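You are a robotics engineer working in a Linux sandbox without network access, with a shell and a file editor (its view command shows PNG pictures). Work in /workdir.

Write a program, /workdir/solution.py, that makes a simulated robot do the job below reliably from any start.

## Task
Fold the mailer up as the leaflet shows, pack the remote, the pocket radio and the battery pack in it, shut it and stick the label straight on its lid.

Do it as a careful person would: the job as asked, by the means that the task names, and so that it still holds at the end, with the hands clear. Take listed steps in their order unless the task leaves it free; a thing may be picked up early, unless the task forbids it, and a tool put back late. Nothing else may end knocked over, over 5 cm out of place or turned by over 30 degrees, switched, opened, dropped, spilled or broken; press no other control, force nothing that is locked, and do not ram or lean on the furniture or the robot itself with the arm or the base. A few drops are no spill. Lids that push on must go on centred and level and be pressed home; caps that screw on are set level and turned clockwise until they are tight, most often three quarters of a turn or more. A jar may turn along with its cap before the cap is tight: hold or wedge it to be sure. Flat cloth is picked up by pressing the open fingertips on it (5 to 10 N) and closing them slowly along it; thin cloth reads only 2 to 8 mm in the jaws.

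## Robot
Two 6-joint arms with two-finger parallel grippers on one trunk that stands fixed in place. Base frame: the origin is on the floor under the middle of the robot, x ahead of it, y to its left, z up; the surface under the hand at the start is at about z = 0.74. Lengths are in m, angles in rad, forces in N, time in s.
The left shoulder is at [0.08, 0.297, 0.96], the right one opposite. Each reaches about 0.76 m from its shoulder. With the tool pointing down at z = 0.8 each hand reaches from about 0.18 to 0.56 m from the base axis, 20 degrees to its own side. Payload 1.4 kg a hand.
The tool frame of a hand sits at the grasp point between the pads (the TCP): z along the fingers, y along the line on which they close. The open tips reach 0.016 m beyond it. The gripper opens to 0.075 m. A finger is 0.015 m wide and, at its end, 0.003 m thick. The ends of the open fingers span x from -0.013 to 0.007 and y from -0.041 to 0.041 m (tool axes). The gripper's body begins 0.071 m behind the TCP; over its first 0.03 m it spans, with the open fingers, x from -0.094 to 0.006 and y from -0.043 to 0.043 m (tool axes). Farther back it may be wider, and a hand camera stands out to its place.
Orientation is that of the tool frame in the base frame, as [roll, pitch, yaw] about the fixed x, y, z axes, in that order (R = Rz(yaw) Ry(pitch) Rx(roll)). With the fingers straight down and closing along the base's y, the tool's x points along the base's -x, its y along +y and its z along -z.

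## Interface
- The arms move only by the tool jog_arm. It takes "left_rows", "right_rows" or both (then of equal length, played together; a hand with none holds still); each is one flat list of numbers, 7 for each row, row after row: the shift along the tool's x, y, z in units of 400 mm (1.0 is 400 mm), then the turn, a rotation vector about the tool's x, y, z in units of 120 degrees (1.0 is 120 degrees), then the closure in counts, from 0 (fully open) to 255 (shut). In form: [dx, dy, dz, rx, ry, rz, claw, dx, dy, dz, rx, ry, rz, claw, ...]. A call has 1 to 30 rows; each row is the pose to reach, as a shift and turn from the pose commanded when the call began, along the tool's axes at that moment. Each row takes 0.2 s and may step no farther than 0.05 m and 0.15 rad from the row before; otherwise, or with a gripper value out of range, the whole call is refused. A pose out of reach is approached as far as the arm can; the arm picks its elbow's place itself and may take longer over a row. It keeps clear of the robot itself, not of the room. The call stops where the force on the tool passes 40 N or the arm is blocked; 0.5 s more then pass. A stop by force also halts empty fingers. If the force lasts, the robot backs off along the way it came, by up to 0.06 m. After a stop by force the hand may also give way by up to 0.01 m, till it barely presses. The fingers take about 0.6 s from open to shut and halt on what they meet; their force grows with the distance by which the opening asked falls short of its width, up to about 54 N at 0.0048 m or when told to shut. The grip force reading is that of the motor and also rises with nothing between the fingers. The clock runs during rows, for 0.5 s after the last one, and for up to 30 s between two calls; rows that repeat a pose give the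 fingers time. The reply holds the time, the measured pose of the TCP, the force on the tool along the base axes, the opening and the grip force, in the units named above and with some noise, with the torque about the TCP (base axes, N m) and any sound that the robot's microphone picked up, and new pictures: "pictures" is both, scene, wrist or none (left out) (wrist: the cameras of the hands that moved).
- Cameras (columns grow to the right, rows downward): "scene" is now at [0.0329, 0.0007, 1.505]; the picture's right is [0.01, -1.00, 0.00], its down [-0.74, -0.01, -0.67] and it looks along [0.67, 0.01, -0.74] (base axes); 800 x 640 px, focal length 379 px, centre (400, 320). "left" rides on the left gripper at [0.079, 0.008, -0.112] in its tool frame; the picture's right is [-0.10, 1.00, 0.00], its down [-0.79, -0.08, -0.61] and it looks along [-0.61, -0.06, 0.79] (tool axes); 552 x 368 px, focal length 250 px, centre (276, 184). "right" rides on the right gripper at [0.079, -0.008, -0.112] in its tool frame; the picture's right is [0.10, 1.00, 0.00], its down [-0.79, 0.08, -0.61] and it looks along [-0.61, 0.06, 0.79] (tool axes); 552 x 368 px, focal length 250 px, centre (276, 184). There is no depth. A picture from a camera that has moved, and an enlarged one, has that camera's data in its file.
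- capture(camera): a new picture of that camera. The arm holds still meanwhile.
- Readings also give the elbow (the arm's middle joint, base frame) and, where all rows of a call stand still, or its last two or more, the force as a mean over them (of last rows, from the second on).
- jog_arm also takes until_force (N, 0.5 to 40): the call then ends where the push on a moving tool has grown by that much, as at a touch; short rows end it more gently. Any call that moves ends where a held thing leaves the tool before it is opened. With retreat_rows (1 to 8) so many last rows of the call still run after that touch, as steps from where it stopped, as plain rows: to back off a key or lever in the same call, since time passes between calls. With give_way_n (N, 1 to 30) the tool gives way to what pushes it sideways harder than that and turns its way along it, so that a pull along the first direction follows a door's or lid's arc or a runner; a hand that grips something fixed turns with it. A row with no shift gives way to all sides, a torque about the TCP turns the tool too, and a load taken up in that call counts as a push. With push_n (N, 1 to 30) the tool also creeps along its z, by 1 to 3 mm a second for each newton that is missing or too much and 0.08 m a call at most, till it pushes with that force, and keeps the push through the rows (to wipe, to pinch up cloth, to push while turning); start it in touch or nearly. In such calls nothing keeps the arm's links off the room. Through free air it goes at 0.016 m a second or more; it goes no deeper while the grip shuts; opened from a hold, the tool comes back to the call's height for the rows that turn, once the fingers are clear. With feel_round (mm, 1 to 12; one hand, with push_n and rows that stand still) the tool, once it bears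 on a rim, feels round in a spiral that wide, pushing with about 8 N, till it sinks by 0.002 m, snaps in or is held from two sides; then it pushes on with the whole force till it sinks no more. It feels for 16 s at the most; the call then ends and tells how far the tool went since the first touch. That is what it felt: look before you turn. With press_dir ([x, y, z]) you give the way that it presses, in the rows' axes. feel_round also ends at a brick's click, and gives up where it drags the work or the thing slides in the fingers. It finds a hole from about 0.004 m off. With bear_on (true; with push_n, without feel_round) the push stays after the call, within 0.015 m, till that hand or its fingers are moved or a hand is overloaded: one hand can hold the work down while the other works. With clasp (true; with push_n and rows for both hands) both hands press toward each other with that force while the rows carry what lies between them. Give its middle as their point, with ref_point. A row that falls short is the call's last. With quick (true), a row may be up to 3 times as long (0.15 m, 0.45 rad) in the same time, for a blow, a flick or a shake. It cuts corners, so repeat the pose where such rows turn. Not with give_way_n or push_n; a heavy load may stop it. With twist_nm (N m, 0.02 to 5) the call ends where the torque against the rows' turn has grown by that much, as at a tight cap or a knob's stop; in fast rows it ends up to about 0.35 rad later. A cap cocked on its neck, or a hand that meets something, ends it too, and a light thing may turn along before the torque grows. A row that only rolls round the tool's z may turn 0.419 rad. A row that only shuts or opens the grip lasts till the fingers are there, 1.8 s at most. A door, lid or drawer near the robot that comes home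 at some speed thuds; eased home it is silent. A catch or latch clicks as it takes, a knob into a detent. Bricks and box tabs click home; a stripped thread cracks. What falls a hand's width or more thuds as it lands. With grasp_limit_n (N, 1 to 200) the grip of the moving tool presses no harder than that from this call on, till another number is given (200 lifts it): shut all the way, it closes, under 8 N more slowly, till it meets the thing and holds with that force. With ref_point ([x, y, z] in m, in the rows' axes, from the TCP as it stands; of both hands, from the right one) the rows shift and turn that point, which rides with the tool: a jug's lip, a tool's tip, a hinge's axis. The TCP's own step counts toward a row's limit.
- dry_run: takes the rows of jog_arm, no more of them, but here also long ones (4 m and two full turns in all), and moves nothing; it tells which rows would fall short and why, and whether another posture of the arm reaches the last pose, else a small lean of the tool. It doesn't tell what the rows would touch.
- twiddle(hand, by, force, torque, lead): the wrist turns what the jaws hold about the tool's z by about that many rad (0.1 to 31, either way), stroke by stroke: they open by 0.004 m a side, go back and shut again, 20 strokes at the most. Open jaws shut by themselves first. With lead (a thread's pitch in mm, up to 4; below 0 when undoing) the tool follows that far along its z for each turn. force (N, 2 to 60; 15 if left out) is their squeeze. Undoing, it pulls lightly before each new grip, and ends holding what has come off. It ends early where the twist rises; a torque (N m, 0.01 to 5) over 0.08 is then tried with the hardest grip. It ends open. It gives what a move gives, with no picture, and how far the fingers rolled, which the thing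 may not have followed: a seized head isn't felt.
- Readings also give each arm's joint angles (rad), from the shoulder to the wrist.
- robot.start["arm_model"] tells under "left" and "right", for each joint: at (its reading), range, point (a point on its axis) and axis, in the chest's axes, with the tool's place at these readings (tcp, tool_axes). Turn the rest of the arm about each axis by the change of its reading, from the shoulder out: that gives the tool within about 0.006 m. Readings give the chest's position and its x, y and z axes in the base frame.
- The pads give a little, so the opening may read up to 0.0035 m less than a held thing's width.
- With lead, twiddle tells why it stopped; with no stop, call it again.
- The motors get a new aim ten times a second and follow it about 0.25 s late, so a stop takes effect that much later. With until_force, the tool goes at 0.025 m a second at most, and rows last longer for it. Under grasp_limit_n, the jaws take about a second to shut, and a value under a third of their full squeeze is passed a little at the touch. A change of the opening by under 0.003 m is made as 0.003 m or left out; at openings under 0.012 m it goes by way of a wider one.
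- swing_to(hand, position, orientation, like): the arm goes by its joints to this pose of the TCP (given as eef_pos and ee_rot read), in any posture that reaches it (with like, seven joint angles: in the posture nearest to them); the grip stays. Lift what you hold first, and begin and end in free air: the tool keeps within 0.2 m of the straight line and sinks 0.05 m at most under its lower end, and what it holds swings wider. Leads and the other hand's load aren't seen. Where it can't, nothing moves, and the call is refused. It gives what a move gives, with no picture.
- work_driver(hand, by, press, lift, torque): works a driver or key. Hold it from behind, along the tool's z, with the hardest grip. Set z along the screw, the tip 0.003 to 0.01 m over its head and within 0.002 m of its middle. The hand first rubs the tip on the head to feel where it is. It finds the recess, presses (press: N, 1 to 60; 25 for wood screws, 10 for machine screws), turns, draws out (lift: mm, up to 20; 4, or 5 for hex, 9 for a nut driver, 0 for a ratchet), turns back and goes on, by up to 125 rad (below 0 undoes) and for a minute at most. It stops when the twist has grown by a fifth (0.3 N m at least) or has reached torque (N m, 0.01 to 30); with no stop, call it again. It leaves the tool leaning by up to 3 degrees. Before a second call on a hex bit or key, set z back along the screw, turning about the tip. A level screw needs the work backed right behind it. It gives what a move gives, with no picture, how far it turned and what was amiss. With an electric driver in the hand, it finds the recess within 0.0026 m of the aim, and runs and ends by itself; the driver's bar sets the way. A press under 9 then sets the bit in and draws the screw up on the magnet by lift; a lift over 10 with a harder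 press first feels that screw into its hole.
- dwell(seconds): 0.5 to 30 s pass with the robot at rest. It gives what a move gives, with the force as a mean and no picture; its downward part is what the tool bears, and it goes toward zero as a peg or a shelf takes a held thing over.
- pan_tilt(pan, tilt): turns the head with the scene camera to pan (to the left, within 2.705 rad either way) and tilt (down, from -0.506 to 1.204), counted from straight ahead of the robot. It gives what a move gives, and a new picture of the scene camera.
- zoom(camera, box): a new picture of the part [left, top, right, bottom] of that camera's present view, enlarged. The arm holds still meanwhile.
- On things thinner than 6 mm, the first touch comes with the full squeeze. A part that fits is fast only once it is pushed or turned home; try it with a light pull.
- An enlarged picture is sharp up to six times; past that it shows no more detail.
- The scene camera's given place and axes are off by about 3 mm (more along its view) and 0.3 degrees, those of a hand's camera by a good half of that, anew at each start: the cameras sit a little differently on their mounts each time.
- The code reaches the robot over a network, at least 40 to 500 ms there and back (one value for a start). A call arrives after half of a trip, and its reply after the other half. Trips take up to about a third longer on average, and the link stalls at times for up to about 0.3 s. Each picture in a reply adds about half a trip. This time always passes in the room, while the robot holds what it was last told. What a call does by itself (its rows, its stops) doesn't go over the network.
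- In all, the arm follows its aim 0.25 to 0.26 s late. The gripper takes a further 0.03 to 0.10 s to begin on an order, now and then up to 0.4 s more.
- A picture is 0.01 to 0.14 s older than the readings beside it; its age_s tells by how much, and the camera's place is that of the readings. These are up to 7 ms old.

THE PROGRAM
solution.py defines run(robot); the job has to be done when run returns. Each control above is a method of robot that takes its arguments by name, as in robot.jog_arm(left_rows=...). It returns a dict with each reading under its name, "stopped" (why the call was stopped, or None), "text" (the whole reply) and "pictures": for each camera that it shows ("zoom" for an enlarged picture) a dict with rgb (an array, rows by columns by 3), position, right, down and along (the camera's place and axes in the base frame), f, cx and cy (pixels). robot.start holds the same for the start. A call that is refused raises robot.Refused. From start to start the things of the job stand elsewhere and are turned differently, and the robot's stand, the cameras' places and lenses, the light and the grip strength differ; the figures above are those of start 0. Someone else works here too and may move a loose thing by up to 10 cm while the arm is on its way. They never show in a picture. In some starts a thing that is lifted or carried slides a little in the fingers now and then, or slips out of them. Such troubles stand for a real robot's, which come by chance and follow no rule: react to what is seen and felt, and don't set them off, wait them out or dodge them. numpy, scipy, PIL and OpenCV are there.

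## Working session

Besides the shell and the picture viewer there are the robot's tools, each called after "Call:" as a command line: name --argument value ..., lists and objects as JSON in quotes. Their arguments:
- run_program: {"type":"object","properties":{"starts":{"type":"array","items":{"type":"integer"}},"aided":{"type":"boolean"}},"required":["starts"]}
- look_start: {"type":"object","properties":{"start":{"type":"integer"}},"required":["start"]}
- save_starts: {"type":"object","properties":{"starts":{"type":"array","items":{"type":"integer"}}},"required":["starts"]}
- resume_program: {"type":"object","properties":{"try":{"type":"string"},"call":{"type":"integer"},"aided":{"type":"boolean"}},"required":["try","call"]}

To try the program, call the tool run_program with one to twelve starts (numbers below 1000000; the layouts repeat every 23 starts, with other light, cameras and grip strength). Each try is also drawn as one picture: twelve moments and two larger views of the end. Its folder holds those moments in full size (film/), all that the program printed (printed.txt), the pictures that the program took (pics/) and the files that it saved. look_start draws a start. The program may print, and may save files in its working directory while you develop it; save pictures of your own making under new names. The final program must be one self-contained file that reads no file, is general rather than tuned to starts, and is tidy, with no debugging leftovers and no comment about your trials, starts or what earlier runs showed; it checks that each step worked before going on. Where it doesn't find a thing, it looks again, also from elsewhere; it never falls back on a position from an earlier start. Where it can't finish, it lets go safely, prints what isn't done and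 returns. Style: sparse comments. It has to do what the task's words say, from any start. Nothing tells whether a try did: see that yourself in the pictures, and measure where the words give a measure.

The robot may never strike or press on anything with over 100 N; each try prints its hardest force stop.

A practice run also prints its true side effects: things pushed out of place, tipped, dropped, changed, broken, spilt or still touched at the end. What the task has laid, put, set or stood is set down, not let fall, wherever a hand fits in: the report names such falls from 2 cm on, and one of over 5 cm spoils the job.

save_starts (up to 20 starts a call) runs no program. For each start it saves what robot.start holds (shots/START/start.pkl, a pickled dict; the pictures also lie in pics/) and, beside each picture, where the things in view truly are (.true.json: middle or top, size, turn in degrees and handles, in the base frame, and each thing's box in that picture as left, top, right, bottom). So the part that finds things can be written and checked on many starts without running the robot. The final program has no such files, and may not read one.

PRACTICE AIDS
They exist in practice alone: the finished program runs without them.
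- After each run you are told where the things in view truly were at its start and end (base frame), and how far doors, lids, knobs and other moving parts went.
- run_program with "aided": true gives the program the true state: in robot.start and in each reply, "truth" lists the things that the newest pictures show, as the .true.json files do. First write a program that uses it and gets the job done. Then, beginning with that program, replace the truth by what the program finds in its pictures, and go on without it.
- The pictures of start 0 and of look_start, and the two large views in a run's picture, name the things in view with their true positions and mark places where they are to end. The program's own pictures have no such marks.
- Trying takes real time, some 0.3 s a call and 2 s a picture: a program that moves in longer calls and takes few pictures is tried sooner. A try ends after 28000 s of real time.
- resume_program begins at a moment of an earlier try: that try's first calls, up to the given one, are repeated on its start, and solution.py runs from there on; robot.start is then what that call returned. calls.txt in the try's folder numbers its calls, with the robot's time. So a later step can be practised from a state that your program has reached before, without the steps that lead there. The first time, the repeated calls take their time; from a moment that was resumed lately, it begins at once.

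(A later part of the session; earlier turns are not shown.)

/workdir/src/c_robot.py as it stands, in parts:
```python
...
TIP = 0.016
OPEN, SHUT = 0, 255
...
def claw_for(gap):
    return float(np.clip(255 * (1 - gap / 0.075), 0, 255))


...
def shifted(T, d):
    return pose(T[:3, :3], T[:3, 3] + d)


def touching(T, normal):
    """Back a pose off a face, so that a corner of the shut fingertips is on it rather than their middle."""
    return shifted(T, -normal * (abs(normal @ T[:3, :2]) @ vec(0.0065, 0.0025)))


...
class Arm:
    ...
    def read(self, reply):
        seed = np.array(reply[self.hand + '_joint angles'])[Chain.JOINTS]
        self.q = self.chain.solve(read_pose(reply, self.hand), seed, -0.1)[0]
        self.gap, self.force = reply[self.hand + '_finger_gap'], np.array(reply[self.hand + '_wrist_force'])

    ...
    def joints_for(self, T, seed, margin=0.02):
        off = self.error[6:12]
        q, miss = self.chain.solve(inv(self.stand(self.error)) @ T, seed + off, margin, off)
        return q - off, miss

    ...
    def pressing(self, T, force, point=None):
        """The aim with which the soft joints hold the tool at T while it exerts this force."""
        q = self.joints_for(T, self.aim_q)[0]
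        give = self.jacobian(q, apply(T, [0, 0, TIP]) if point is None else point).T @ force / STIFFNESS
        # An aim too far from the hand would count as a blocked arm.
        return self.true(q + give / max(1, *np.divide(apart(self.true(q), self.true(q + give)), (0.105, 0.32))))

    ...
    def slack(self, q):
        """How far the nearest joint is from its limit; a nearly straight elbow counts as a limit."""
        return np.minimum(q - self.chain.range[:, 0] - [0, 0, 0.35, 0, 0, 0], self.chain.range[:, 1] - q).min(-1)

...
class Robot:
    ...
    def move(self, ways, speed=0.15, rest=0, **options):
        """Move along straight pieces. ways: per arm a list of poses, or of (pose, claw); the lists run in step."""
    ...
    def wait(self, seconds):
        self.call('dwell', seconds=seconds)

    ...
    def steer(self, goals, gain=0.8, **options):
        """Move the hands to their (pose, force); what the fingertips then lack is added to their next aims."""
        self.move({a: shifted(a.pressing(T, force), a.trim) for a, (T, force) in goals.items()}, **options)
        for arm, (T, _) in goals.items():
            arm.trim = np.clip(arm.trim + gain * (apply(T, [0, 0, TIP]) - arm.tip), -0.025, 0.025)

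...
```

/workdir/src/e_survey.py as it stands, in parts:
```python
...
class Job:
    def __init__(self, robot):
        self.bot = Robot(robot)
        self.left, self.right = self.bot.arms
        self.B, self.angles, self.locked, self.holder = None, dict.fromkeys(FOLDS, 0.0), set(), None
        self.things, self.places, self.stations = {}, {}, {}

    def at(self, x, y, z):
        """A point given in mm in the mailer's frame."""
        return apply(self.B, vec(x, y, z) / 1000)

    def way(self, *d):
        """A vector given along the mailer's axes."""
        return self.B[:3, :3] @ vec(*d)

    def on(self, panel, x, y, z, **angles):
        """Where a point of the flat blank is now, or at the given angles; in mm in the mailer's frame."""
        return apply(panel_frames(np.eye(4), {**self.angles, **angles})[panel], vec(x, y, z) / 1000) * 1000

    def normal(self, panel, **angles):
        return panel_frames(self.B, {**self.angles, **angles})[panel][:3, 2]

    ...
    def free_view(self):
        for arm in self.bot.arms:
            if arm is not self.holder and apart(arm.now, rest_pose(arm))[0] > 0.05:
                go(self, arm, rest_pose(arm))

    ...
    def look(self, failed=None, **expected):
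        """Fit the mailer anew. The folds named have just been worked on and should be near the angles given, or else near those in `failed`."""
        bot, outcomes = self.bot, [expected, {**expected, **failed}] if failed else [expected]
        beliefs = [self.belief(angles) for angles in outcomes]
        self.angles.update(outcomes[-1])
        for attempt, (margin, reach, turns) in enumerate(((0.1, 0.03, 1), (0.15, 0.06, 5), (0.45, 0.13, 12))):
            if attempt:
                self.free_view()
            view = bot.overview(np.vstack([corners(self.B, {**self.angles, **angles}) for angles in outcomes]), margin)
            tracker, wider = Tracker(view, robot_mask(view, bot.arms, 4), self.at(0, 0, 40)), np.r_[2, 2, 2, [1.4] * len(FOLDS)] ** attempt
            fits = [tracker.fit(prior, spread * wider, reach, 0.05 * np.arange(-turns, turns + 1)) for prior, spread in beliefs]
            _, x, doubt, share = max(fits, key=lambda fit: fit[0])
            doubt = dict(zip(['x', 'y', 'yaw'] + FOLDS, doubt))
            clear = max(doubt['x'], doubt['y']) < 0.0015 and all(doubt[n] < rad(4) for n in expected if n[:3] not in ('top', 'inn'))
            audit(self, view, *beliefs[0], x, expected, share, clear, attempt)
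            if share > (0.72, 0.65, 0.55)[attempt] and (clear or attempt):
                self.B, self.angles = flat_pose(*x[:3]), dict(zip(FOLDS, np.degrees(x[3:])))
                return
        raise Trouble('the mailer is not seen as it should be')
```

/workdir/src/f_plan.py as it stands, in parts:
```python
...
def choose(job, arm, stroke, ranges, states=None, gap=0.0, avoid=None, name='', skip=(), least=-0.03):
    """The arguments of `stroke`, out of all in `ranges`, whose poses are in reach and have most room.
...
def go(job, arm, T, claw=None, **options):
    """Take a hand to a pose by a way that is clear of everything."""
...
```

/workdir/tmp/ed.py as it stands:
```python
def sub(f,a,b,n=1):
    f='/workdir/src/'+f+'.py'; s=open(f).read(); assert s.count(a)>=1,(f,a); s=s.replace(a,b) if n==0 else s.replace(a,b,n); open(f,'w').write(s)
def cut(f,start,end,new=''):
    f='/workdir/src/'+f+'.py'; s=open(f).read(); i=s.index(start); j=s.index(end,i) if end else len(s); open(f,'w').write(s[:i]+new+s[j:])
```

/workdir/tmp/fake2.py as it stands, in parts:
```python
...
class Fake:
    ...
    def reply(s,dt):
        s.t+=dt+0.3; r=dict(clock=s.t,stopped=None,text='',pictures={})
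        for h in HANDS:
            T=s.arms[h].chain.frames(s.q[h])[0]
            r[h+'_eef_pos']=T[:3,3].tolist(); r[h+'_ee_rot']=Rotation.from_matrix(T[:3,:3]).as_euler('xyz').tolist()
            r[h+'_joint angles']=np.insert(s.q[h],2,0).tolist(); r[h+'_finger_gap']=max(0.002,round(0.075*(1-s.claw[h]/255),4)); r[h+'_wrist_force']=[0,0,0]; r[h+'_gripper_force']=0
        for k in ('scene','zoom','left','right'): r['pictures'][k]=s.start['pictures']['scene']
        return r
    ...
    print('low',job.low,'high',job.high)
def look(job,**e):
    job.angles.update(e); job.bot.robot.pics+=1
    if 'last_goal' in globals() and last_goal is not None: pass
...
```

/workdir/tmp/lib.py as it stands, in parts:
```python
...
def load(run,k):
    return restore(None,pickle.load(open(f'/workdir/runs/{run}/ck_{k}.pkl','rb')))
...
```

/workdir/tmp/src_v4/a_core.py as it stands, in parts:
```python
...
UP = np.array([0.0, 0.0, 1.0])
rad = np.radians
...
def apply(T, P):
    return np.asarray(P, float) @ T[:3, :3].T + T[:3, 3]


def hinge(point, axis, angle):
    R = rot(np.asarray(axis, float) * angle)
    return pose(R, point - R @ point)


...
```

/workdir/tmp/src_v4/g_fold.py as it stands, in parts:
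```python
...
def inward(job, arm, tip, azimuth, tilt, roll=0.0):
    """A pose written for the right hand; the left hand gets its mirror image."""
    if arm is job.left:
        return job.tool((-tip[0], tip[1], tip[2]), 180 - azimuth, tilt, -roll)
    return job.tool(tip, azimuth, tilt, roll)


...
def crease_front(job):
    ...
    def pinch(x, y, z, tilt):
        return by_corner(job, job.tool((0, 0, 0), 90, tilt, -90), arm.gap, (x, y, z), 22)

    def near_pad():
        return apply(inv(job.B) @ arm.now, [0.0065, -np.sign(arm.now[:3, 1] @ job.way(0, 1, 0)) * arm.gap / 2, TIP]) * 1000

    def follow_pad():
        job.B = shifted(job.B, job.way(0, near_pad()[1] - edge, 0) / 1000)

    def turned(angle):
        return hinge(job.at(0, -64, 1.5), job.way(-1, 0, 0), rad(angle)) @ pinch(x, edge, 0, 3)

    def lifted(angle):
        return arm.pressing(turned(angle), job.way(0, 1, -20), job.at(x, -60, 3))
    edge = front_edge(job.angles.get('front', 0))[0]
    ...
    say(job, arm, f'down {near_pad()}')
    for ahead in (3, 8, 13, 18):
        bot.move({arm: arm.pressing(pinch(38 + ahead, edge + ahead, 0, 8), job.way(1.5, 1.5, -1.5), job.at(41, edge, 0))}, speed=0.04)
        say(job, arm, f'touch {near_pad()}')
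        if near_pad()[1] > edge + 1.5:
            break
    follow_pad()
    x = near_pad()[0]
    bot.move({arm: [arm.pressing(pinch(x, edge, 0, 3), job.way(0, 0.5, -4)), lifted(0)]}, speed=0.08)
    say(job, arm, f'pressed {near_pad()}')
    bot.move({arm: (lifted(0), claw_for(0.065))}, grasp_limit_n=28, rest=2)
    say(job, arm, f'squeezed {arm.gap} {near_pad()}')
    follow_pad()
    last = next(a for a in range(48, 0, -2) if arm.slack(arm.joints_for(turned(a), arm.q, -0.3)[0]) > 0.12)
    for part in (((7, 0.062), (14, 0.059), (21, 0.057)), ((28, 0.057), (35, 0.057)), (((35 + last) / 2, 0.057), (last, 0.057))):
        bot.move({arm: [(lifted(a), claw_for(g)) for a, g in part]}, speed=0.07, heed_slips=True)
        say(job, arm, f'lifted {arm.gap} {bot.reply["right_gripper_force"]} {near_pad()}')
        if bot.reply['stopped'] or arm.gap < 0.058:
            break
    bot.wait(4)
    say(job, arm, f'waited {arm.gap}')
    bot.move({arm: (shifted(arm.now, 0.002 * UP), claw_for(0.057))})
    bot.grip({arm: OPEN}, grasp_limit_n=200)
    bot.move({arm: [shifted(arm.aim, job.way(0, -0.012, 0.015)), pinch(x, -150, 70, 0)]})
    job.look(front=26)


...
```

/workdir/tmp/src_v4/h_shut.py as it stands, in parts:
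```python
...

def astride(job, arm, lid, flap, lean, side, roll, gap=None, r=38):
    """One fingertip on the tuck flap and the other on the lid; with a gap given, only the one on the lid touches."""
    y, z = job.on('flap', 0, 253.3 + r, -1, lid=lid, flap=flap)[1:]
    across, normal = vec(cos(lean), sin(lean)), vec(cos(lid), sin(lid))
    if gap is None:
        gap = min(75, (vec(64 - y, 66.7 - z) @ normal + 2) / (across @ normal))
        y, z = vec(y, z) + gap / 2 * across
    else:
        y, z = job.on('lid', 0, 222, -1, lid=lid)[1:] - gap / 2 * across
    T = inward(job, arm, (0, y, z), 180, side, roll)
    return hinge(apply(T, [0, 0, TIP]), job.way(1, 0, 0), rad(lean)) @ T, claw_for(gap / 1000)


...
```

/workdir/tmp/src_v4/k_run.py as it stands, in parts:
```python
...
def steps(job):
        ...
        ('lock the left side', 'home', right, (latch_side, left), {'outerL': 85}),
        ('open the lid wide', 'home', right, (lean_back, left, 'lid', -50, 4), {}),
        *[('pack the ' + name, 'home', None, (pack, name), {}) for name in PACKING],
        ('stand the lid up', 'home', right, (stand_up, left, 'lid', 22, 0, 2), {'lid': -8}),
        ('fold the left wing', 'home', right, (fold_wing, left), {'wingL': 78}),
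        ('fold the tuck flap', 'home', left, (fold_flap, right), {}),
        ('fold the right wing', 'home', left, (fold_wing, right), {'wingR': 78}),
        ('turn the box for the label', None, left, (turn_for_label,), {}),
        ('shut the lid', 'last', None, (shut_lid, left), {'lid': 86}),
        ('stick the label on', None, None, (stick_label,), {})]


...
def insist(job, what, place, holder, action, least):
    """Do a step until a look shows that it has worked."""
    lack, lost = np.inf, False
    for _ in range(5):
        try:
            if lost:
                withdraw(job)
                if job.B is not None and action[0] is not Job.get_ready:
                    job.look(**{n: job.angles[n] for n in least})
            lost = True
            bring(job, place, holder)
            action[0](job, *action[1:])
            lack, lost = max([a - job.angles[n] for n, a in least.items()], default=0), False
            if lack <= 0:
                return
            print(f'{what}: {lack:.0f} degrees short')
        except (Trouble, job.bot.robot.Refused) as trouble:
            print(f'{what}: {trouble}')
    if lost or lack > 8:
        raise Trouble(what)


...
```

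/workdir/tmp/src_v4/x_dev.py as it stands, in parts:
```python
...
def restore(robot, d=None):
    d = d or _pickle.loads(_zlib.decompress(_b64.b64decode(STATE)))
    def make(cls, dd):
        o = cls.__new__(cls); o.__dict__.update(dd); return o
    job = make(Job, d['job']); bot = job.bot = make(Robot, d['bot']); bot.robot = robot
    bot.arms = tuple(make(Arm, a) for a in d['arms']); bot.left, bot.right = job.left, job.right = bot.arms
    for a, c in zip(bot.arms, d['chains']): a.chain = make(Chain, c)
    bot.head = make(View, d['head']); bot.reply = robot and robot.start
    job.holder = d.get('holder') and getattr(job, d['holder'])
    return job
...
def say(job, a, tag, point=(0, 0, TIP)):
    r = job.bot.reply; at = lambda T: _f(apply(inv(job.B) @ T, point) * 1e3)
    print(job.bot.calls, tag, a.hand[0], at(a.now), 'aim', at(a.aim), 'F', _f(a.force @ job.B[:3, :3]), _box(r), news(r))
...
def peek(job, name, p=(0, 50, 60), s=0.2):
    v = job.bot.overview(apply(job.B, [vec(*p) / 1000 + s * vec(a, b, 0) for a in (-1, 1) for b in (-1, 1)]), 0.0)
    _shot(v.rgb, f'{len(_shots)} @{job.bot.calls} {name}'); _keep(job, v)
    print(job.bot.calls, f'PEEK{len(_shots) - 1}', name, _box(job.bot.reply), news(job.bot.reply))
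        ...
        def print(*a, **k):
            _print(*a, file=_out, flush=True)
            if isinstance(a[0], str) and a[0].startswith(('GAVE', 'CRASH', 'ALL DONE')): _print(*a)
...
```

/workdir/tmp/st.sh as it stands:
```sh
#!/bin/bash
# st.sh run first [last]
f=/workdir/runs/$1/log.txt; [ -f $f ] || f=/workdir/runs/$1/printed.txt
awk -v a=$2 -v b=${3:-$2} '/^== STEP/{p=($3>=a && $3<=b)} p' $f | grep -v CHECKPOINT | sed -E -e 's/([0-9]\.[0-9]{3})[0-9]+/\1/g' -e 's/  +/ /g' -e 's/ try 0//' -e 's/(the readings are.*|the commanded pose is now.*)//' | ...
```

```bash
cd /workdir; tmp/st.sh 052_start3 21 25 | head -80; python3 - <<'E'
import pickle
for s in (0,3,6,10):
    d=pickle.load(open(f'runs/052_start{s}/ck_25.pkl','rb')); print(s,d['calls'],d['holder'],d['job']['B'][:3,3],{k:round(v) for k,v in d['job']['angles'].items() if k in('lid','flap','wingL','wingR')})
E
```

```text
== STEP 21 fold the left wing
 choose a fold of the lid l [-28.0, -1.0] room 21 slack 0.26
329 wingL held 0.002 l [-119 56 138] aim [-120 58 140] F [-0 2 -1] (388 47 -91) 
330 wingL 124.4 l [-77 41 139] aim [-77 42 141] F [-5 -1 -1] (388 48 -91) wingL=123 lid=-2
 choose a wing l [55.0, 180.0] room 7 slack 0.44
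337 pinch 90 0.047 l [-94 43 137] aim [-92 46 140] F [-2 2 -1] (388 48 -91) wingL=95
338 pinch 130 0.039 l [-69 47 136] aim [-66 51 140] F [-2 1 0] (388 48 -91) wingL=128
339 pinch 160 0.021 l [-57 57 137] aim [-54 59 140] F [-2 -2 0] (389 48 -91) wingL=155
343 LOOK56 share 0.93 at [388 48 -92] moved [0 0 -0] err [-1 0 -1] wingL:91/91 | wingL=91
== STEP 22 fold the tuck flap
349 LOOK57 share 0.95 at [388 49 -92] moved [0 0 -0] err [-1 1 -1] | 
352 clamped 0.002 l [-51 -69 39] aim [-52 -64 40] F [-0 -1 0] (386 48 -91) 
354 LOOK58 share 0.96 at [385 49 -91] moved [-2 0 1] err [-1 1 0] | 
 choose a fold of the lid r [-135.0, 1.0] room 44 slack 0.36
357 flap held 0.002 r [29 68 217] aim [30 68 219] F [-0 -0 2] (386 48 -91) 
358 flap 86.0 r [32 36 194] aim [30 36 193] F [-1 -1 3] (386 48 -91) flap=85 lid=2
== STEP 23 fold the right wing
 choose a fold of the lid r [-160.0, 1.0] room 7 slack 0.35
365 wingR held 0.002 r [120 64 140] aim [120 67 140] F [0 0 0] (386 48 -91) 
366 wingR 120.4 r [79 40 142] aim [78 41 141] F [9 -1 1] (386 48 -91) wingR=120 flap=42
 choose a wing r [55.0, 0.0] room -15 slack 0.66 flap:-15@1/fin10
372 pinch 90 0.047 r [97 44 136] aim [92 46 140] F [2 -2 0] (387 48 -91) wingR=91
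373 pinch 130 0.039 r [75 48 135] aim [66 51 140] F [3 -1 -0] (387 48 -91) wingR=121 lid=-1
374 pinch 160 0.020 r [69 64 140] aim [54 59 140] F [7 -2 1] (390 50 -89 t1) wingR=141 flap=32
378 LOOK59 share 0.94 at [389 52 -90] moved [4 2 1] err [-1 1 0] wingR:83/83 | wingR=83
== STEP 24 turn the box for the label
 choose the label r [0.0, -1.0, 40.0, 48.0] room 22 slack 0.28
== STEP 25 shut the lid
384 LOOK60 share 0.93 at [388 51 -91] moved [-1 -1 -1] err [-2 1 0] | 
 choose the lid l [30.0, 0.0] room 35 slack 0.27
386 tuck 0 60 0.032 want [ 0. 50. 212.] l [-1 47 206] aim [-4 47 203] F [4 7 5] (390 50 -91) flap=50 lid=8
387 tuck 0 78 0.037 want [ 0. 47. 201.] l [-1 42 199] aim [-5 45 192] F [-3 -4 1] (390 50 -91) flap=58 lid=11
388 tuck 2 96 0.037 want [ 0. 42. 188.] l [-2 31 191] aim [-5 40 178] F [1 4 6] (390 50 -91) flap=69 lid=16
389 tuck 6 112 0.037 want [ 0. 36. 175.] l [-2 17 179] aim [-4 35 162] F [-1 1 9] (390 50 -91) flap=79 lid=23
390 tuck 14 122 0.035 want [ -0. 24. 163.] l [-1 1 150] aim [-4 17 143] F [1 -1 4] (413 47 -90) flap=66 lid=45 wingR=88
391 tuck 26 122 0.038 want [ 0. 6. 150.] l [-0 -12 138] aim [-7 -8 133] F [1 2 2] (413 47 -90) flap=59 lid=52
392 tuck 38 122 0.038 want [ 0. -9. 135.] l [0 -20 128] aim [-9 -19 123] F [3 6 2] (413 47 -90) lid=58
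393 tuck 48 122 0.038 want [ -0. -18. 120.] l [-1 -26 113] aim [-11 -25 109] F [2 2 3] (413 47 -90) lid=66
394 tuck 56 122 0.040 want [ -0. -24. 107.] l [-1 -30 101] aim [-11 -28 97] F [4 4 2] (413 47 -90) lid=72
395 tuck 62 122 0.040 want [ 0. -28. 98.] l [-3 -33 92] aim [-11 -29 89] F [0 -1 3] (414 48 -91) lid=76
396 tuck 68 120 0.040 want [ -0. -31. 88.] l [-3 -35 80] aim [-9 -29 80] F [0 -0 3] (414 48 -91) lid=82
397 PEEK61 in (414 48 -91) 
398 shut 72 0.060 l [-5 -58 74] aim [-11 -63 66] F [2 3 1] (414 48 -91) flap=48
399 shut 80 0.072 l [-6 -67 61] aim [-14 -75 52] F [-1 -1 -1] (414 48 -91) lid=86
400 shut 88 0.072 l [-4 -63 60] aim [-17 -81 41] F [-2 -4 7] (419 45 -90) flap=38
401 shut 91 0.072 l [-2 -62 58] aim [-29 -94 24] F [-2 -1 15] (420 44 -90) flap=29
402 waited l [-2 -61 58] aim [-29 -94 24] F [-3 -5 15] (422 44 -90) 
404 LOOK62 share 0.91 unclear at [420 45 -90] moved [31 -6 0] err [-2 2 -0] lid:63/61 flap:90/38 | flap=38 lid=61
406 LOOK63 try 1 share 0.92 unclear at [431 65 -92] moved [43 15 -2] err [-2 0 -0] lid:54/nan flap:90/41 | flap=41
shut the lid: 32 degrees short
 choose the lid l [38.0, 0.0] room 32 slack 0.36
408 tuck 0 60 0.036 want [ 0. 48. 212.] l [-3 44 199] aim [-4 46 201] F [0 -4 -1] (433 65 -92) lid=54
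409 tuck 0 78 0.040 want [ 0. 45. 201.] l [-4 41 187] aim [-4 44 193] F [1 -2 -0] (433 65 -92) 
410 tuck 2 96 0.040 want [ 0. 40. 187.] l [-3 37 182] aim [-2 39 185] F [3 12 2] (433 65 -92) 
411 tuck 6 112 0.040 want [ 0. 34. 174.] l [-0 28 167] aim [-1 30 171] F [1 8 2] (433 65 -92) 
412 tuck 14 122 0.038 want [ 0. 23. 162.] l [-1 9 150] aim [-1 12 154] F [1 3 -0] (433 65 -92) 
413 tuck 26 122 0.038 want [ -0. 5. 149.] l [-3 -9 136] aim [-3 -9 136] F [0 5 1] (433 65 -92) 
414 tuck 38 122 0.040 want [ -0. -9. 133.] l [-3 -19 120] aim [-4 -20 119] F [1 5 1] (433 65 -92) lid=66
415 tuck 48 122 0.040 want [ 0. -19. 119.] l [-3 -26 105] aim [-4 -26 104] F [1 4 0] (433 65 -92) lid=75
416 tuck 56 122 0.044 want [ 0. -25. 106.] l [-3 -30 94] aim [-3 -29 93] F [-0 3 1] (433 65 -92) lid=82
417 tuck 62 122 0.044 want [ 0. -28. 97.] l [-1 -30 87] aim [-2 -30 85] F [-0 3 2] (433 65 -92) lid=87
418 tuck 68 120 0.044 want [ 0. -31. 87.] l [6 -23 88] aim [-2 -30 77] F [-1 -1 4] (438 59 -92) 
419 PEEK64 in (438 59 -92) 
420 shut 72 0.060 l [-4 -64 68] aim [-10 -66 63] F [1 -0 0] (438 59 -92) flap=44
421 shut 80 0.071 l [-6 -69 60] aim [-13 -79 48] F [-4 -6 5] (438 59 -92) 
422 shut 88 0.071 l [-0 -62 60] aim [-15 -84 36] F [-2 -4 8] (445 54 -91) flap=41
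423 shut 91 0.071 l [-2 -61 59] aim [-26 -98 18] F [-3 -7 17] (445 54 -91) flap=35
424 waited l [-2 -61 59] aim [-26 -98 18] F [-2 -6 15] (446 54 -91) 
426 LOOK65 share 0.88 unclear at [444 54 -91] moved [13 -11 1] err [-2 0 -0] lid:63/61 flap:90/43 | flap=43 lid=61
428 LOOK66 try 1 share 0.32 unclear at [516 139 -70] moved [85 74 22] err [36 -102 -0] lid:90/52 flap:90/38 | flap=38 lid=52
429 LOOK67 try 2 share 0.95 unclear at [479 242 -70] moved [48 177 22] err [-1 1 -0] lid:52/52 flap:34/38 | 
shut the lid: 34 degrees short
 choose the lid l [46.0, 0.0] room 29 slack 0.30
431 tuck 0 60 0.038 want [ -0. 47. 211.] l [-4 44 195] aim [-5 45 200] F [1 6 2] (480 241 -70) 
432 tuck 0 78 0.042 want [ -0. 45. 200.] l [-3 42 191] aim [-4 43 195] F [-0 2 0] (480 241 -70) 
433 tuck 2 96 0.042 want [ -0. 40. 187.] l [-2 35 179] aim [-3 37 185] F [0 7 1] (480 241 -70) 
434 tuck 6 112 0.042 want [ -0. 34. 174.] l [0 27 166] aim [-1 29 170] F [1 5 0] (480 241 -70) 
435 tuck 14 122 0.039 want [ -0. 22. 161.] l [-1 10 149] aim [-2 12 154] F [-0 3 -0] (480 241 -70) 
436 tuck 26 122 0.039 want [ 0. 5. 149.] l [-3 -8 134] aim [-5 -9 136] F [0 5 1] (480 241 -70) lid=57
437 tuck 38 122 0.042 want [ -0. -10. 133.] l [-5 -18 120] aim [-8 -20 119] F [-0 3 2] (480 241 -70) lid=67
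0 457 left [0.39945666 0.04814722 0.74      ] {'lid': 0, 'flap': 44, 'wingL': 93, 'wingR': 90}
3 378 left [0.38897292 0.05154136 0.74      ] {'lid': 3, 'flap': 38, 'wingL': 91, 'wingR': 83}
6 504 left [0.41541599 0.05460057 0.74      ] {'lid': -1, 'flap': 50, 'wingL': 93, 'wingR': 90}
10 403 left [0.38283111 0.04545346 0.74      ] {'lid': 3, 'flap': 37, 'wingL': 92, 'wingR': 86}
```

```bash
cd /workdir; tmp/st.sh 050_start5 25 26 | head -90; cat tmp/full.py; cat tmp/lib.py
```

```text
def run(robot):
    dev_run(robot, quiet=True)
import glob,pickle,sys,time
exec(''.join(open(f).read() for f in sorted(glob.glob('/workdir/src/[a-w]_*.py'))))
np.set_printoptions(precision=4,suppress=True,linewidth=170)
def mk(cls,d):
    o=cls.__new__(cls); o.__dict__.update(d); return o
def sheet(ims,cols,size,name='/workdir/tmp/v.png'):
    S=[cv2.resize(np.ascontiguousarray(i),size,interpolation=cv2.INTER_AREA) for i in ims]; S=[s if s.ndim==3 else np.dstack([s]*3) for s in S]; S+=[0*S[0]]*(-len(S)%cols)
    cv2.imwrite(name,np.vstack([np.hstack(S[i:i+cols]) for i in range(0,len(S),cols)])[...,::-1])
exec(open('/workdir/src/x_dev.py').read())
def load(run,k):
    return restore(None,pickle.load(open(f'/workdir/runs/{run}/ck_{k}.pkl','rb')))
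def logof(run):
    return {e['n']:e for e in pickle.load(open(f'/workdir/runs/{run}/log.pkl','rb'))}
def bname(i):
    return 'arm%d' % i if i < 10 else 'body%d' % (i - 10) if i < 10 + len(BODY_BALLS) else 'fin%d' % ((i - 10 - len(BODY_BALLS)) % len(FINGER_BALLS))
def pairs(A,B,n=4):
    d=np.linalg.norm(A[:,None,:3]-B[None,:,:3],axis=2)-A[:,None,3]-B[None,:,3]
    return ' '.join('%s-%s:%.0f'%(bname(i),bname(j),d[i,j]*1e3) for i,j in zip(*np.unravel_index(np.argsort(d,axis=None)[:n],d.shape)))
```

```bash
cd /workdir; cat > tmp/e1.py <<'E'
exec(open('/workdir/tmp/ed.py').read())
cut('h_shut','def astride(',None,'''def fingertip_on(job, arm, panel, y, lean, side, roll, **angles):
    """Shut fingertips on the middle line of a panel's outer face; the hand leans to its own side and toward the front."""
    T = inward(job, arm, job.on(panel, 0, y, 0, **angles), 180, side, roll)
    return touching(hinge(apply(T, [0, 0, TIP]), job.way(1, 0, 0), rad(lean)) @ T, job.normal(panel, **angles))


def shut_lid(job):
    """The left hand leads the lid down by its flap and tucks the flap in behind the front wall, while the right braces the lid."""
    bot, left, right = job.bot, job.left, job.right
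    lead = np.linspace((job.angles['lid'], job.angles['flap']), (45, 64), 5)
    tuck = [(48, 80), (50, 92), (51, 104), (52, 114), (52, 114), (58, 114), (64, 114), (70, 112)]

    def pusher(lid, flap, more, *turn):
        lean = np.interp(lid + flap, (50, 120, 180), (0, 10, 45)) + more
        return fingertip_on(job, left, 'flap', 292, lean, *turn, lid=lid, flap=flap)

    def presser(lid, more, *turn):
        return fingertip_on(job, left, 'lid', 235, 25 + more, *turn, lid=lid)

    def brace(lid, *turn):
        return fingertip_on(job, right, 'lid', 177, *turn, lid=lid)

    def on_flap(lid, flap):
        return pusher(lid, flap, *lefts), np.interp(flap, (45, 64, 92, 114), (1, 2.5, 7, 9)) * job.normal('flap', lid=lid, flap=flap)

    def on_lid(lid, force):
        return brace(lid, *rights), force * job.normal('lid', lid=lid)
    arc = [lead[-1], *tuck[1::2]]
    states = [{'lid': lid, 'flap': flap} for lid, flap in arc]
    lefts, swept = choose(job, left, lambda *o: [pusher(*p, *o) for p in (lead[0], *arc)] + [presser(90, *o)], ((0, 8, -8), (30, 38, 20, 46), (0, 180)),
                          [{}, *states, {'lid': 90, 'flap': 90}], name='the tuck flap')
    rights, _ = choose(job, right, lambda *o: [brace(lid, *o) for lid in (45, 70, 90)], ((0, -10, -20, 10), (30, 38, 20, 46), (0, 180)),
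                       [{'lid': lid} for lid in (45, 70, 90)], 0, swept[1:], 'the lid')
    go(job, left, shifted(pusher(*lead[0], *lefts), -0.02 * job.normal('flap')), SHUT)
    for lid, flap in lead:
        bot.steer({left: on_flap(lid, flap)}, speed=0.08)
        say(job, left, f'lead {lid:.0f} {flap:.0f} trim {left.trim * 1e3}')
    job.angles.update(lid=45, flap=64)
    go(job, right, shifted(brace(45, *rights), -0.02 * job.normal('lid')), SHUT)
    bot.move({right: right.pressing(*on_lid(46, 1))}, speed=0.08)
    for lid, flap in tuck:
        bot.steer({left: on_flap(lid, flap), right: on_lid(lid, np.interp(flap, (64, 114), (3, 9.5)))}, speed=0.06)
        say(job, left, f'tuck {lid} {flap} trim {left.trim * 1e3}')
        say(job, right, f'     trim {right.trim * 1e3}')
    bot.move({left: [pusher(70, 100, *lefts), shifted(pusher(70, 100, *lefts), job.way(0, -0.025, 0.025))], right: shifted(right.pressing(*on_lid(71, 12)), right.trim)}, speed=0.06)
    peek(job, 'in', (0, -20, 60), 0.13)
    for lid in (76, 82):
        bot.steer({right: on_lid(lid, 13)}, speed=0.06)
        say(job, right, f'shut {lid} trim {right.trim * 1e3}')
    job.angles.update(lid=78, flap=95)
    go(job, left, presser(68, *lefts))
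    bot.move({left: [presser(80, *lefts), left.pressing(presser(90, *lefts), -12 * UP)]}, speed=0.06)
    bot.move({right: [brace(88, *rights), shifted(brace(88, *rights), 0.06 * UP)]})
    bot.wait(5)
    say(job, left, 'home')
    bot.move({left: [presser(lid, *lefts) for lid in (90, 75, 55)]}, speed=0.1)
    job.angles.update(lid=58, flap=45)
    job.free_view()
    job.look(failed={'lid': 56, 'flap': 45}, lid=90, flap=90)
''')
sub('k_run',"(shut_lid, left)","(shut_lid,)")
sub('e_survey',"if n[:3] not in ('top', 'inn'))","if n[:3] not in ('top', 'inn', 'fla'))")
E
python3 tmp/e1.py; sed -i 's/^def look(job,\*\*e):/def look(job,failed=None,**e):/' tmp/fake2.py; tmp/st.sh 052_start7 2 | head -40; tmp/st.sh 052_start3 2 | head -30
```

```text
== STEP 2 crease the front wall
83 down [ 33.453 -139.460 -0.210] r [29 -102 7] aim [29 -102 4] F [-1 0 4] (395 4 -91) 
84 touch [ 41.532 -130.330 -0.364] r [37 -93 7] aim [48 -84 4] F [-4 -1 3] (395 4 -91) 
85 touch [ 49.694 -120.445 -0.186] r [46 -83 7] aim [53 -79 4] F [-2 -0 3] (403 2 -89) 
86 pressed [ 51.591 -135.972 -3.582] r [47 -98 -1] aim [91 -145 -31] F [0 1 19] (404 2 -89) 
87 squeezed 0.067 [ 52.710 -133.717 -3.215] r [48 -100 -0] aim [91 -145 -31] F [1 -1 19] (404 2 -89) 
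88 lifted 0.058 0.0 [ 53.987 -119.499 16.741] r [49 -91 10] aim [77 -114 -20] F [1 -2 17] (406 2 -89) 
89 lifted 0.058 0.0 [ 55.044 -112.450 29.337] r [49 -86 16] aim [69 -94 -20] F [1 -2 16] (406 2 -89) 
90 lifted 0.057 0.1 [ 55.356 -103.474 39.822] r [50 -81 22] aim [64 -75 -28] F [0 -3 15] (406 2 -89) 
91 waited 0.057 r [49 -81 22] aim [64 -75 -28] F [0 -2 15] (406 2 -89) 
95 LOOK17 share 0.89 at [401 -3 -89] moved [6 -2 1] err [-4 -5 -0] front:1/0 | 
crease the front wall: 14 degrees short
100 down [ 32.578 -139.299 -0.038] r [29 -102 7] aim [29 -103 4] F [-1 1 3] (405 2 -89) 
101 touch [ 44.542 -122.674 -0.886] r [41 -86 7] aim [48 -84 4] F [0 -1 7] (411 1 -88) 
102 pressed [ 44.587 -135.905 -3.434] r [40 -99 -0] aim [85 -147 -33] F [0 1 17] (412 1 -88) 
103 squeezed 0.066 [ 45.074 -134.534 -3.001 ] r [40 -101 -0] aim [85 -147 -32] F [0 1 18] (413 1 -88) 
104 lifted 0.058 0.0 [ 47.704 -117.982 15.840] r [42 -89 9] aim [70 -115 -21] F [2 -2 16] (413 1 -88) 
105 lifted 0.058 0.3 [ 48.81 -110.938 28.226] r [43 -85 16] aim [63 -94 -21] F [1 -2 15] (413 1 -88) 
106 lifted 0.057 0.0 [ 48.507 -101.806 38.087 ] r [42 -79 20] aim [58 -75 -29] F [2 -5 17] (413 1 -88) 
107 waited 0.057 r [43 -79 20] aim [58 -75 -29] F [-0 0 16] (413 1 -88) 
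111 LOOK18 share 0.88 at [411 -4 -88] moved [8 -1 1] err [-3 -5 -0] front:1/0 | 
crease the front wall: 14 degrees short
116 down [ 32.792 -140.098 -0.556] r [29 -103 6] aim [29 -102 4] F [-1 -0 4] (414 1 -88) 
117 touch [ 44.281 -128.776 -0.518] r [40 -92 7] aim [47 -84 5] F [-1 -4 3] (414 1 -88) 
118 touch [ 52.231 -119.724 -0.432] r [48 -83 7] aim [52 -79 5] F [1 -3 4] (423 0 -87) 
119 pressed [ 51.854 -136.274 -4.143] r [47 -99 -1] aim [89 -149 -33] F [0 1 19] (425 0 -87) 
120 squeezed 0.067 [ 52.363 -132.616 -3.762] r [48 -99 -1] aim [89 -149 -33] F [0 -1 18] (425 0 -87) 
121 lifted 0.057 0.1 [ 55.185 -119.571 16.907] r [50 -91 10] aim [76 -115 -22] F [2 -4 17] (426 0 -87) 
122 waited 0.057 r [50 -91 10] aim [76 -115 -22] F [-0 -1 17] (426 0 -87) 
126 LOOK19 share 0.88 at [422 -6 -87] moved [5 -2 1] err [-4 -6 0] front:1/0 | 
crease the front wall: 14 degrees short
130 down [ 32.309 -140.866 -0.478] r [28 -104 6] aim [29 -103 4] F [0 -0 4] (426 0 -87) 
131 touch [ 46.016 -126.334 -0.386 ] r [42 -89 7] aim [47 -84 5] F [-2 -0 3] (428 -1 -87) 
132 pressed [ 45.508 -134.554 -3.940] r [41 -97 -1] aim [82 -151 -34] F [-1 4 15] (431 -1 -86) 
133 squeezed 0.067 [ 45.880 -131.805 -3.583] r [41 -98 -1] aim [82 -151 -34] F [0 -0 17] (432 -1 -86) 
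134 lifted 0.056 0.1 [ 47.919 -116.778 15.130] r [42 -89 9] aim [69 -116 -23] F [0 -1 17] (433 -1 -86) 
135 waited 0.056 r [42 -89 9] aim [69 -116 -23] F [-0 -1 16] (433 -1 -86) 
139 LOOK20 share 0.88 at [429 -7 -86] moved [7 -1 1] err [-4 -6 -0] front:1/0 | 
crease the front wall: 14 degrees short
144 down [ 31.834 -139.763 -0.368] r [28 -103 7] aim [29 -103 4] F [0 0 4] (433 -1 -86) 
== STEP 2 crease the front wall
69 down [ 33.304 -136.557 0.825] r [29 -100 8] aim [29 -102 4] F [0 -1 3] (395 -3 -92) 
70 touch [ 43.808 -123.409 0.398] r [40 -86 8] aim [48 -84 4] F [-1 0 4] (400 -5 -91) 
71 pressed [ 45.943 -132.914 -1.713] r [41 -96 1] aim [83 -140 -33] F [-1 5 19] (404 -5 -90) 
72 squeezed 0.066 [ 45.192 -130.268 -1.059] r [40 -97 2] aim [83 -140 -33] F [2 -1 20] (404 -5 -90) 
73 lifted 0.060 16.7 [ 45.984 -121.686 20.366] r [41 -92 13] aim [69 -109 -23] F [1 -3 18] (404 -5 -90) front=20
74 lifted 0.059 16.8 [ 46.197 -114.643 32.884] r [41 -88 19] aim [62 -88 -25] F [1 -4 17] (404 -5 -90) front=33
75 lifted 0.059 16.0 [ 46.138 -104.825 44.835] r [41 -82 25] aim [57 -70 -34] F [2 -6 17] (404 -5 -90) front=46
76 waited 0.059 r [41 -82 25] aim [57 -70 -34] F [0 -2 18] (404 -5 -90) 
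80 LOOK14 share 0.90 at [404 -5 -90] moved [5 -2 1] err [-1 0 -0] front:22/23 | front=23
```

```bash
cd /workdir; cat > tmp/e2.py <<'E'
exec(open('/workdir/tmp/ed.py').read())
cut('g_fold',"    bot.move({arm: [arm.pressing(pinch(x, edge, 0, 3), job.way(0, 0.5, -4)), lifted(0)]}","    bot.wait(4)\n    say(job, arm, f'waited {arm.gap}')",'''    early = (0, -2, 2, -4, 1)[job.tries]
    bot.move({arm: [arm.pressing(pinch(x, edge, 0, 3), job.way(0, 0.5, -4)), lifted(early - 2)]}, speed=0.08)
    say(job, arm, f'pressed {near_pad()}')
    for angle, gap in ((-2, 0.0715), (0, 0.068), (1.5, 0.0645), (3.5, 0.061)):
        bot.move({arm: (lifted(early + angle), claw_for(gap))}, grasp_limit_n=28, rest=1)
        say(job, arm, f'squeezed {arm.gap} {bot.reply["right_gripper_force"]} {near_pad()}')
    follow_pad()
    last = next(a for a in range(48, 0, -2) if arm.slack(arm.joints_for(turned(a), arm.q, -0.3)[0]) > 0.12)
    for part in ((8, 14, 21), (28, 35), ((35 + last) / 2, last)):
        bot.move({arm: [(lifted(a), claw_for(0.057)) for a in part]}, speed=0.07, heed_slips=True)
        say(job, arm, f'lifted {arm.gap} {bot.reply["right_gripper_force"]} {near_pad()}')
        if bot.reply['stopped'] or arm.gap < 0.058:
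            break
''')
sub('g_fold',"job.way(0, 1, -20), job.at(x, -60, 3))","job.way(0, 2, -20), job.at(x, -60, 3))")
sub('k_run',"    for _ in range(5):\n        try:\n            if lost:","    for job.tries in range(5):\n        try:\n            if lost:")
sub('e_survey',"        self.things, self.places, self.stations = {}, {}, {}","        self.things, self.places, self.stations, self.tries = {}, {}, {}, 0")
sub('x_dev',"    job.holder = d.get('holder')","    bot.__dict__.setdefault('moved', ()); bot.__dict__.setdefault('aims', {}); job.__dict__.setdefault('tries', 0)\n    for a in bot.arms: a.__dict__.setdefault('trim', np.zeros(3))\n    job.holder = d.get('holder')")
E
python3 tmp/e2.py; for s in 2 4 5 9; do echo "#### $s"; tmp/st.sh 052_start$s 5 | head -24; done
```

```text
#### 2
#### 4
#### 5
== STEP 5 raise the back wall
 choose the lid l [0.0, 58.0, -90.0] room 1 slack 0.14 wingL:1@1/fin12
 choose a place to hold the mailer r [205.0, 10.0, 180.0, 35.0, 0.0] room 21 slack 0.51
109 hold r [207 7 3] aim [225 -28 -30] F [0 -3 18] (398 -7 -89) 
110 over 137.209 l [-56 -79 139] aim [-57 -81 138] F [1 4 -1] (398 -7 -89) lid=7
111 down 166.910 l [-37 -50 32] aim [-35 -11 -2] F [-4 -7 9] (398 -7 -89) lid=53 wingL=6 front=5 bearR=-7 back=140
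112 pressed 8 167 l [-34 -46 31] aim [-34 -8 -2] F [0 -2 8] (398 -7 -89) flap=-5
113 pressed 5 164 l [-29 -36 34] aim [-28 -0 8] F [-1 -1 6] (399 -7 -89) 
114 pressed 4 164 l [-29 -36 34] aim [-27 2 12] F [0 -4 4] (399 -7 -89) 
115 pressed 4 164 l [-29 -36 34] aim [-27 2 12] F [-0 -4 5] (399 -7 -89) 
116 pressed 4 164 l [-29 -35 34] aim [-27 2 12] F [-1 -4 5] (399 -7 -89) 
117 pressed 4 164 l [-29 -35 35] aim [-27 2 12] F [-0 -3 5] (399 -7 -89) 
120 LOOK17 share 0.44 unclear at [369 -7 -90] moved [-33 0 -2] err [-36 0 -0] back:96/nan lid:8/32 bearL:-16/-1 wingL:0/7 bearR:-15/-1 | bearR=-1 flap=-1 lid=32
123 LOOK18 try 1 share 0.73 at [408 -6 -90] moved [7 1 -2] err [3 1 -0] back:113/nan bearL:-11/nan bearR:-11/nan wingR:7/-1 | 
#### 9
== STEP 5 raise the back wall
 choose the lid l [8.0, 65.0, -30.0] room -2 slack 0.23 wingL:-2@1/fin12 flap:1@4/fin6
 choose a place to hold the mailer r [205.0, 10.0, 180.0, 35.0, 0.0] room 12 slack 0.55
146 hold r [209 8 4] aim [229 -23 -39] F [-1 -5 18] (446 -13 -91) 
147 over 136.154 l [-69 -71 136] aim [-57 -83 137] F [-4 5 2] (443 -14 -91 t9) topR=4 bearR=-3 lid=12 wingR=-7
 ! 148 jog_arm ['stopped in row 3 (right hand): the force on the tool passed its limit at 40 N (
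raise the back wall: a hand met something
157 LOOK23 share 0.08 unclear at [389 14 -84] moved [-56 21 8] err [59 49 -28] front:67/78 back:3/nan wingL:7/14 | topR=0
158 LOOK24 try 1 share 0.23 unclear at [354 -20 -63] moved [-91 -14 29] err [24 15 -7] front:63/78 back:10/nan | 
159 LOOK25 try 2 share 0.67 at [328 -30 -56] moved [-117 -24 35] err [-2 5 -0] back:62/nan | 
162 clamped 0.002 r [23 -62 6] aim [20 -64 10] F [0 1 3] (331 -34 -57) front=90 back=61 lid=1
164 LOOK26 share 0.60 at [329 -29 -56] moved [2 1 -0] err [-2 5 1] | 
165 LOOK27 try 1 share 0.51 at [330 -29 -56] moved [2 1 -0] err [-1 5 1] | 
166 LOOK28 try 2 share 0.51 at [329 -30 -56] moved [2 0 -0] err [-2 4 1] front:71/90 | 
raise the back wall: the mailer is not seen as it should be
171 LOOK29 share 0.74 at [331 -27 -56] moved [4 3 -0] err [-2 5 -0] back:59/nan | front=79
174 clamped 0.002 r [22 -63 6] aim [20 -64 10] F [0 -2 1] (334 -31 -56) front=90
176 LOOK30 share 0.62 at [333 -26 -56] moved [1 1 -0] err [-1 5 -0] | 
177 LOOK31 try 1 share 0.51 at [333 -26 -56] moved [2 1 0] err [-1 5 -0] | 
178 LOOK32 try 2 share 0.56 at [332 -27 -56] moved [1 0 0] err [-2 4 -0] | 
180 carried r [26 -67 4] aim [56 -93 -32] F [4 -4 20] (426 -7 -90) back=55
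181 LOOK33 share 0.88 at [426 -2 -90] moved [-1 -2 -0] err [-0 5 -0] | 
186 LOOK34 share 0.92 at [426 -1 -90] moved [-0 0 -0] err [-1 6 -0] | 
 choose the lid l [8.0, 58.0, -90.0] room -5 slack 0.24 wingL:-5@2/fin12 flap:1@4/fin6
```

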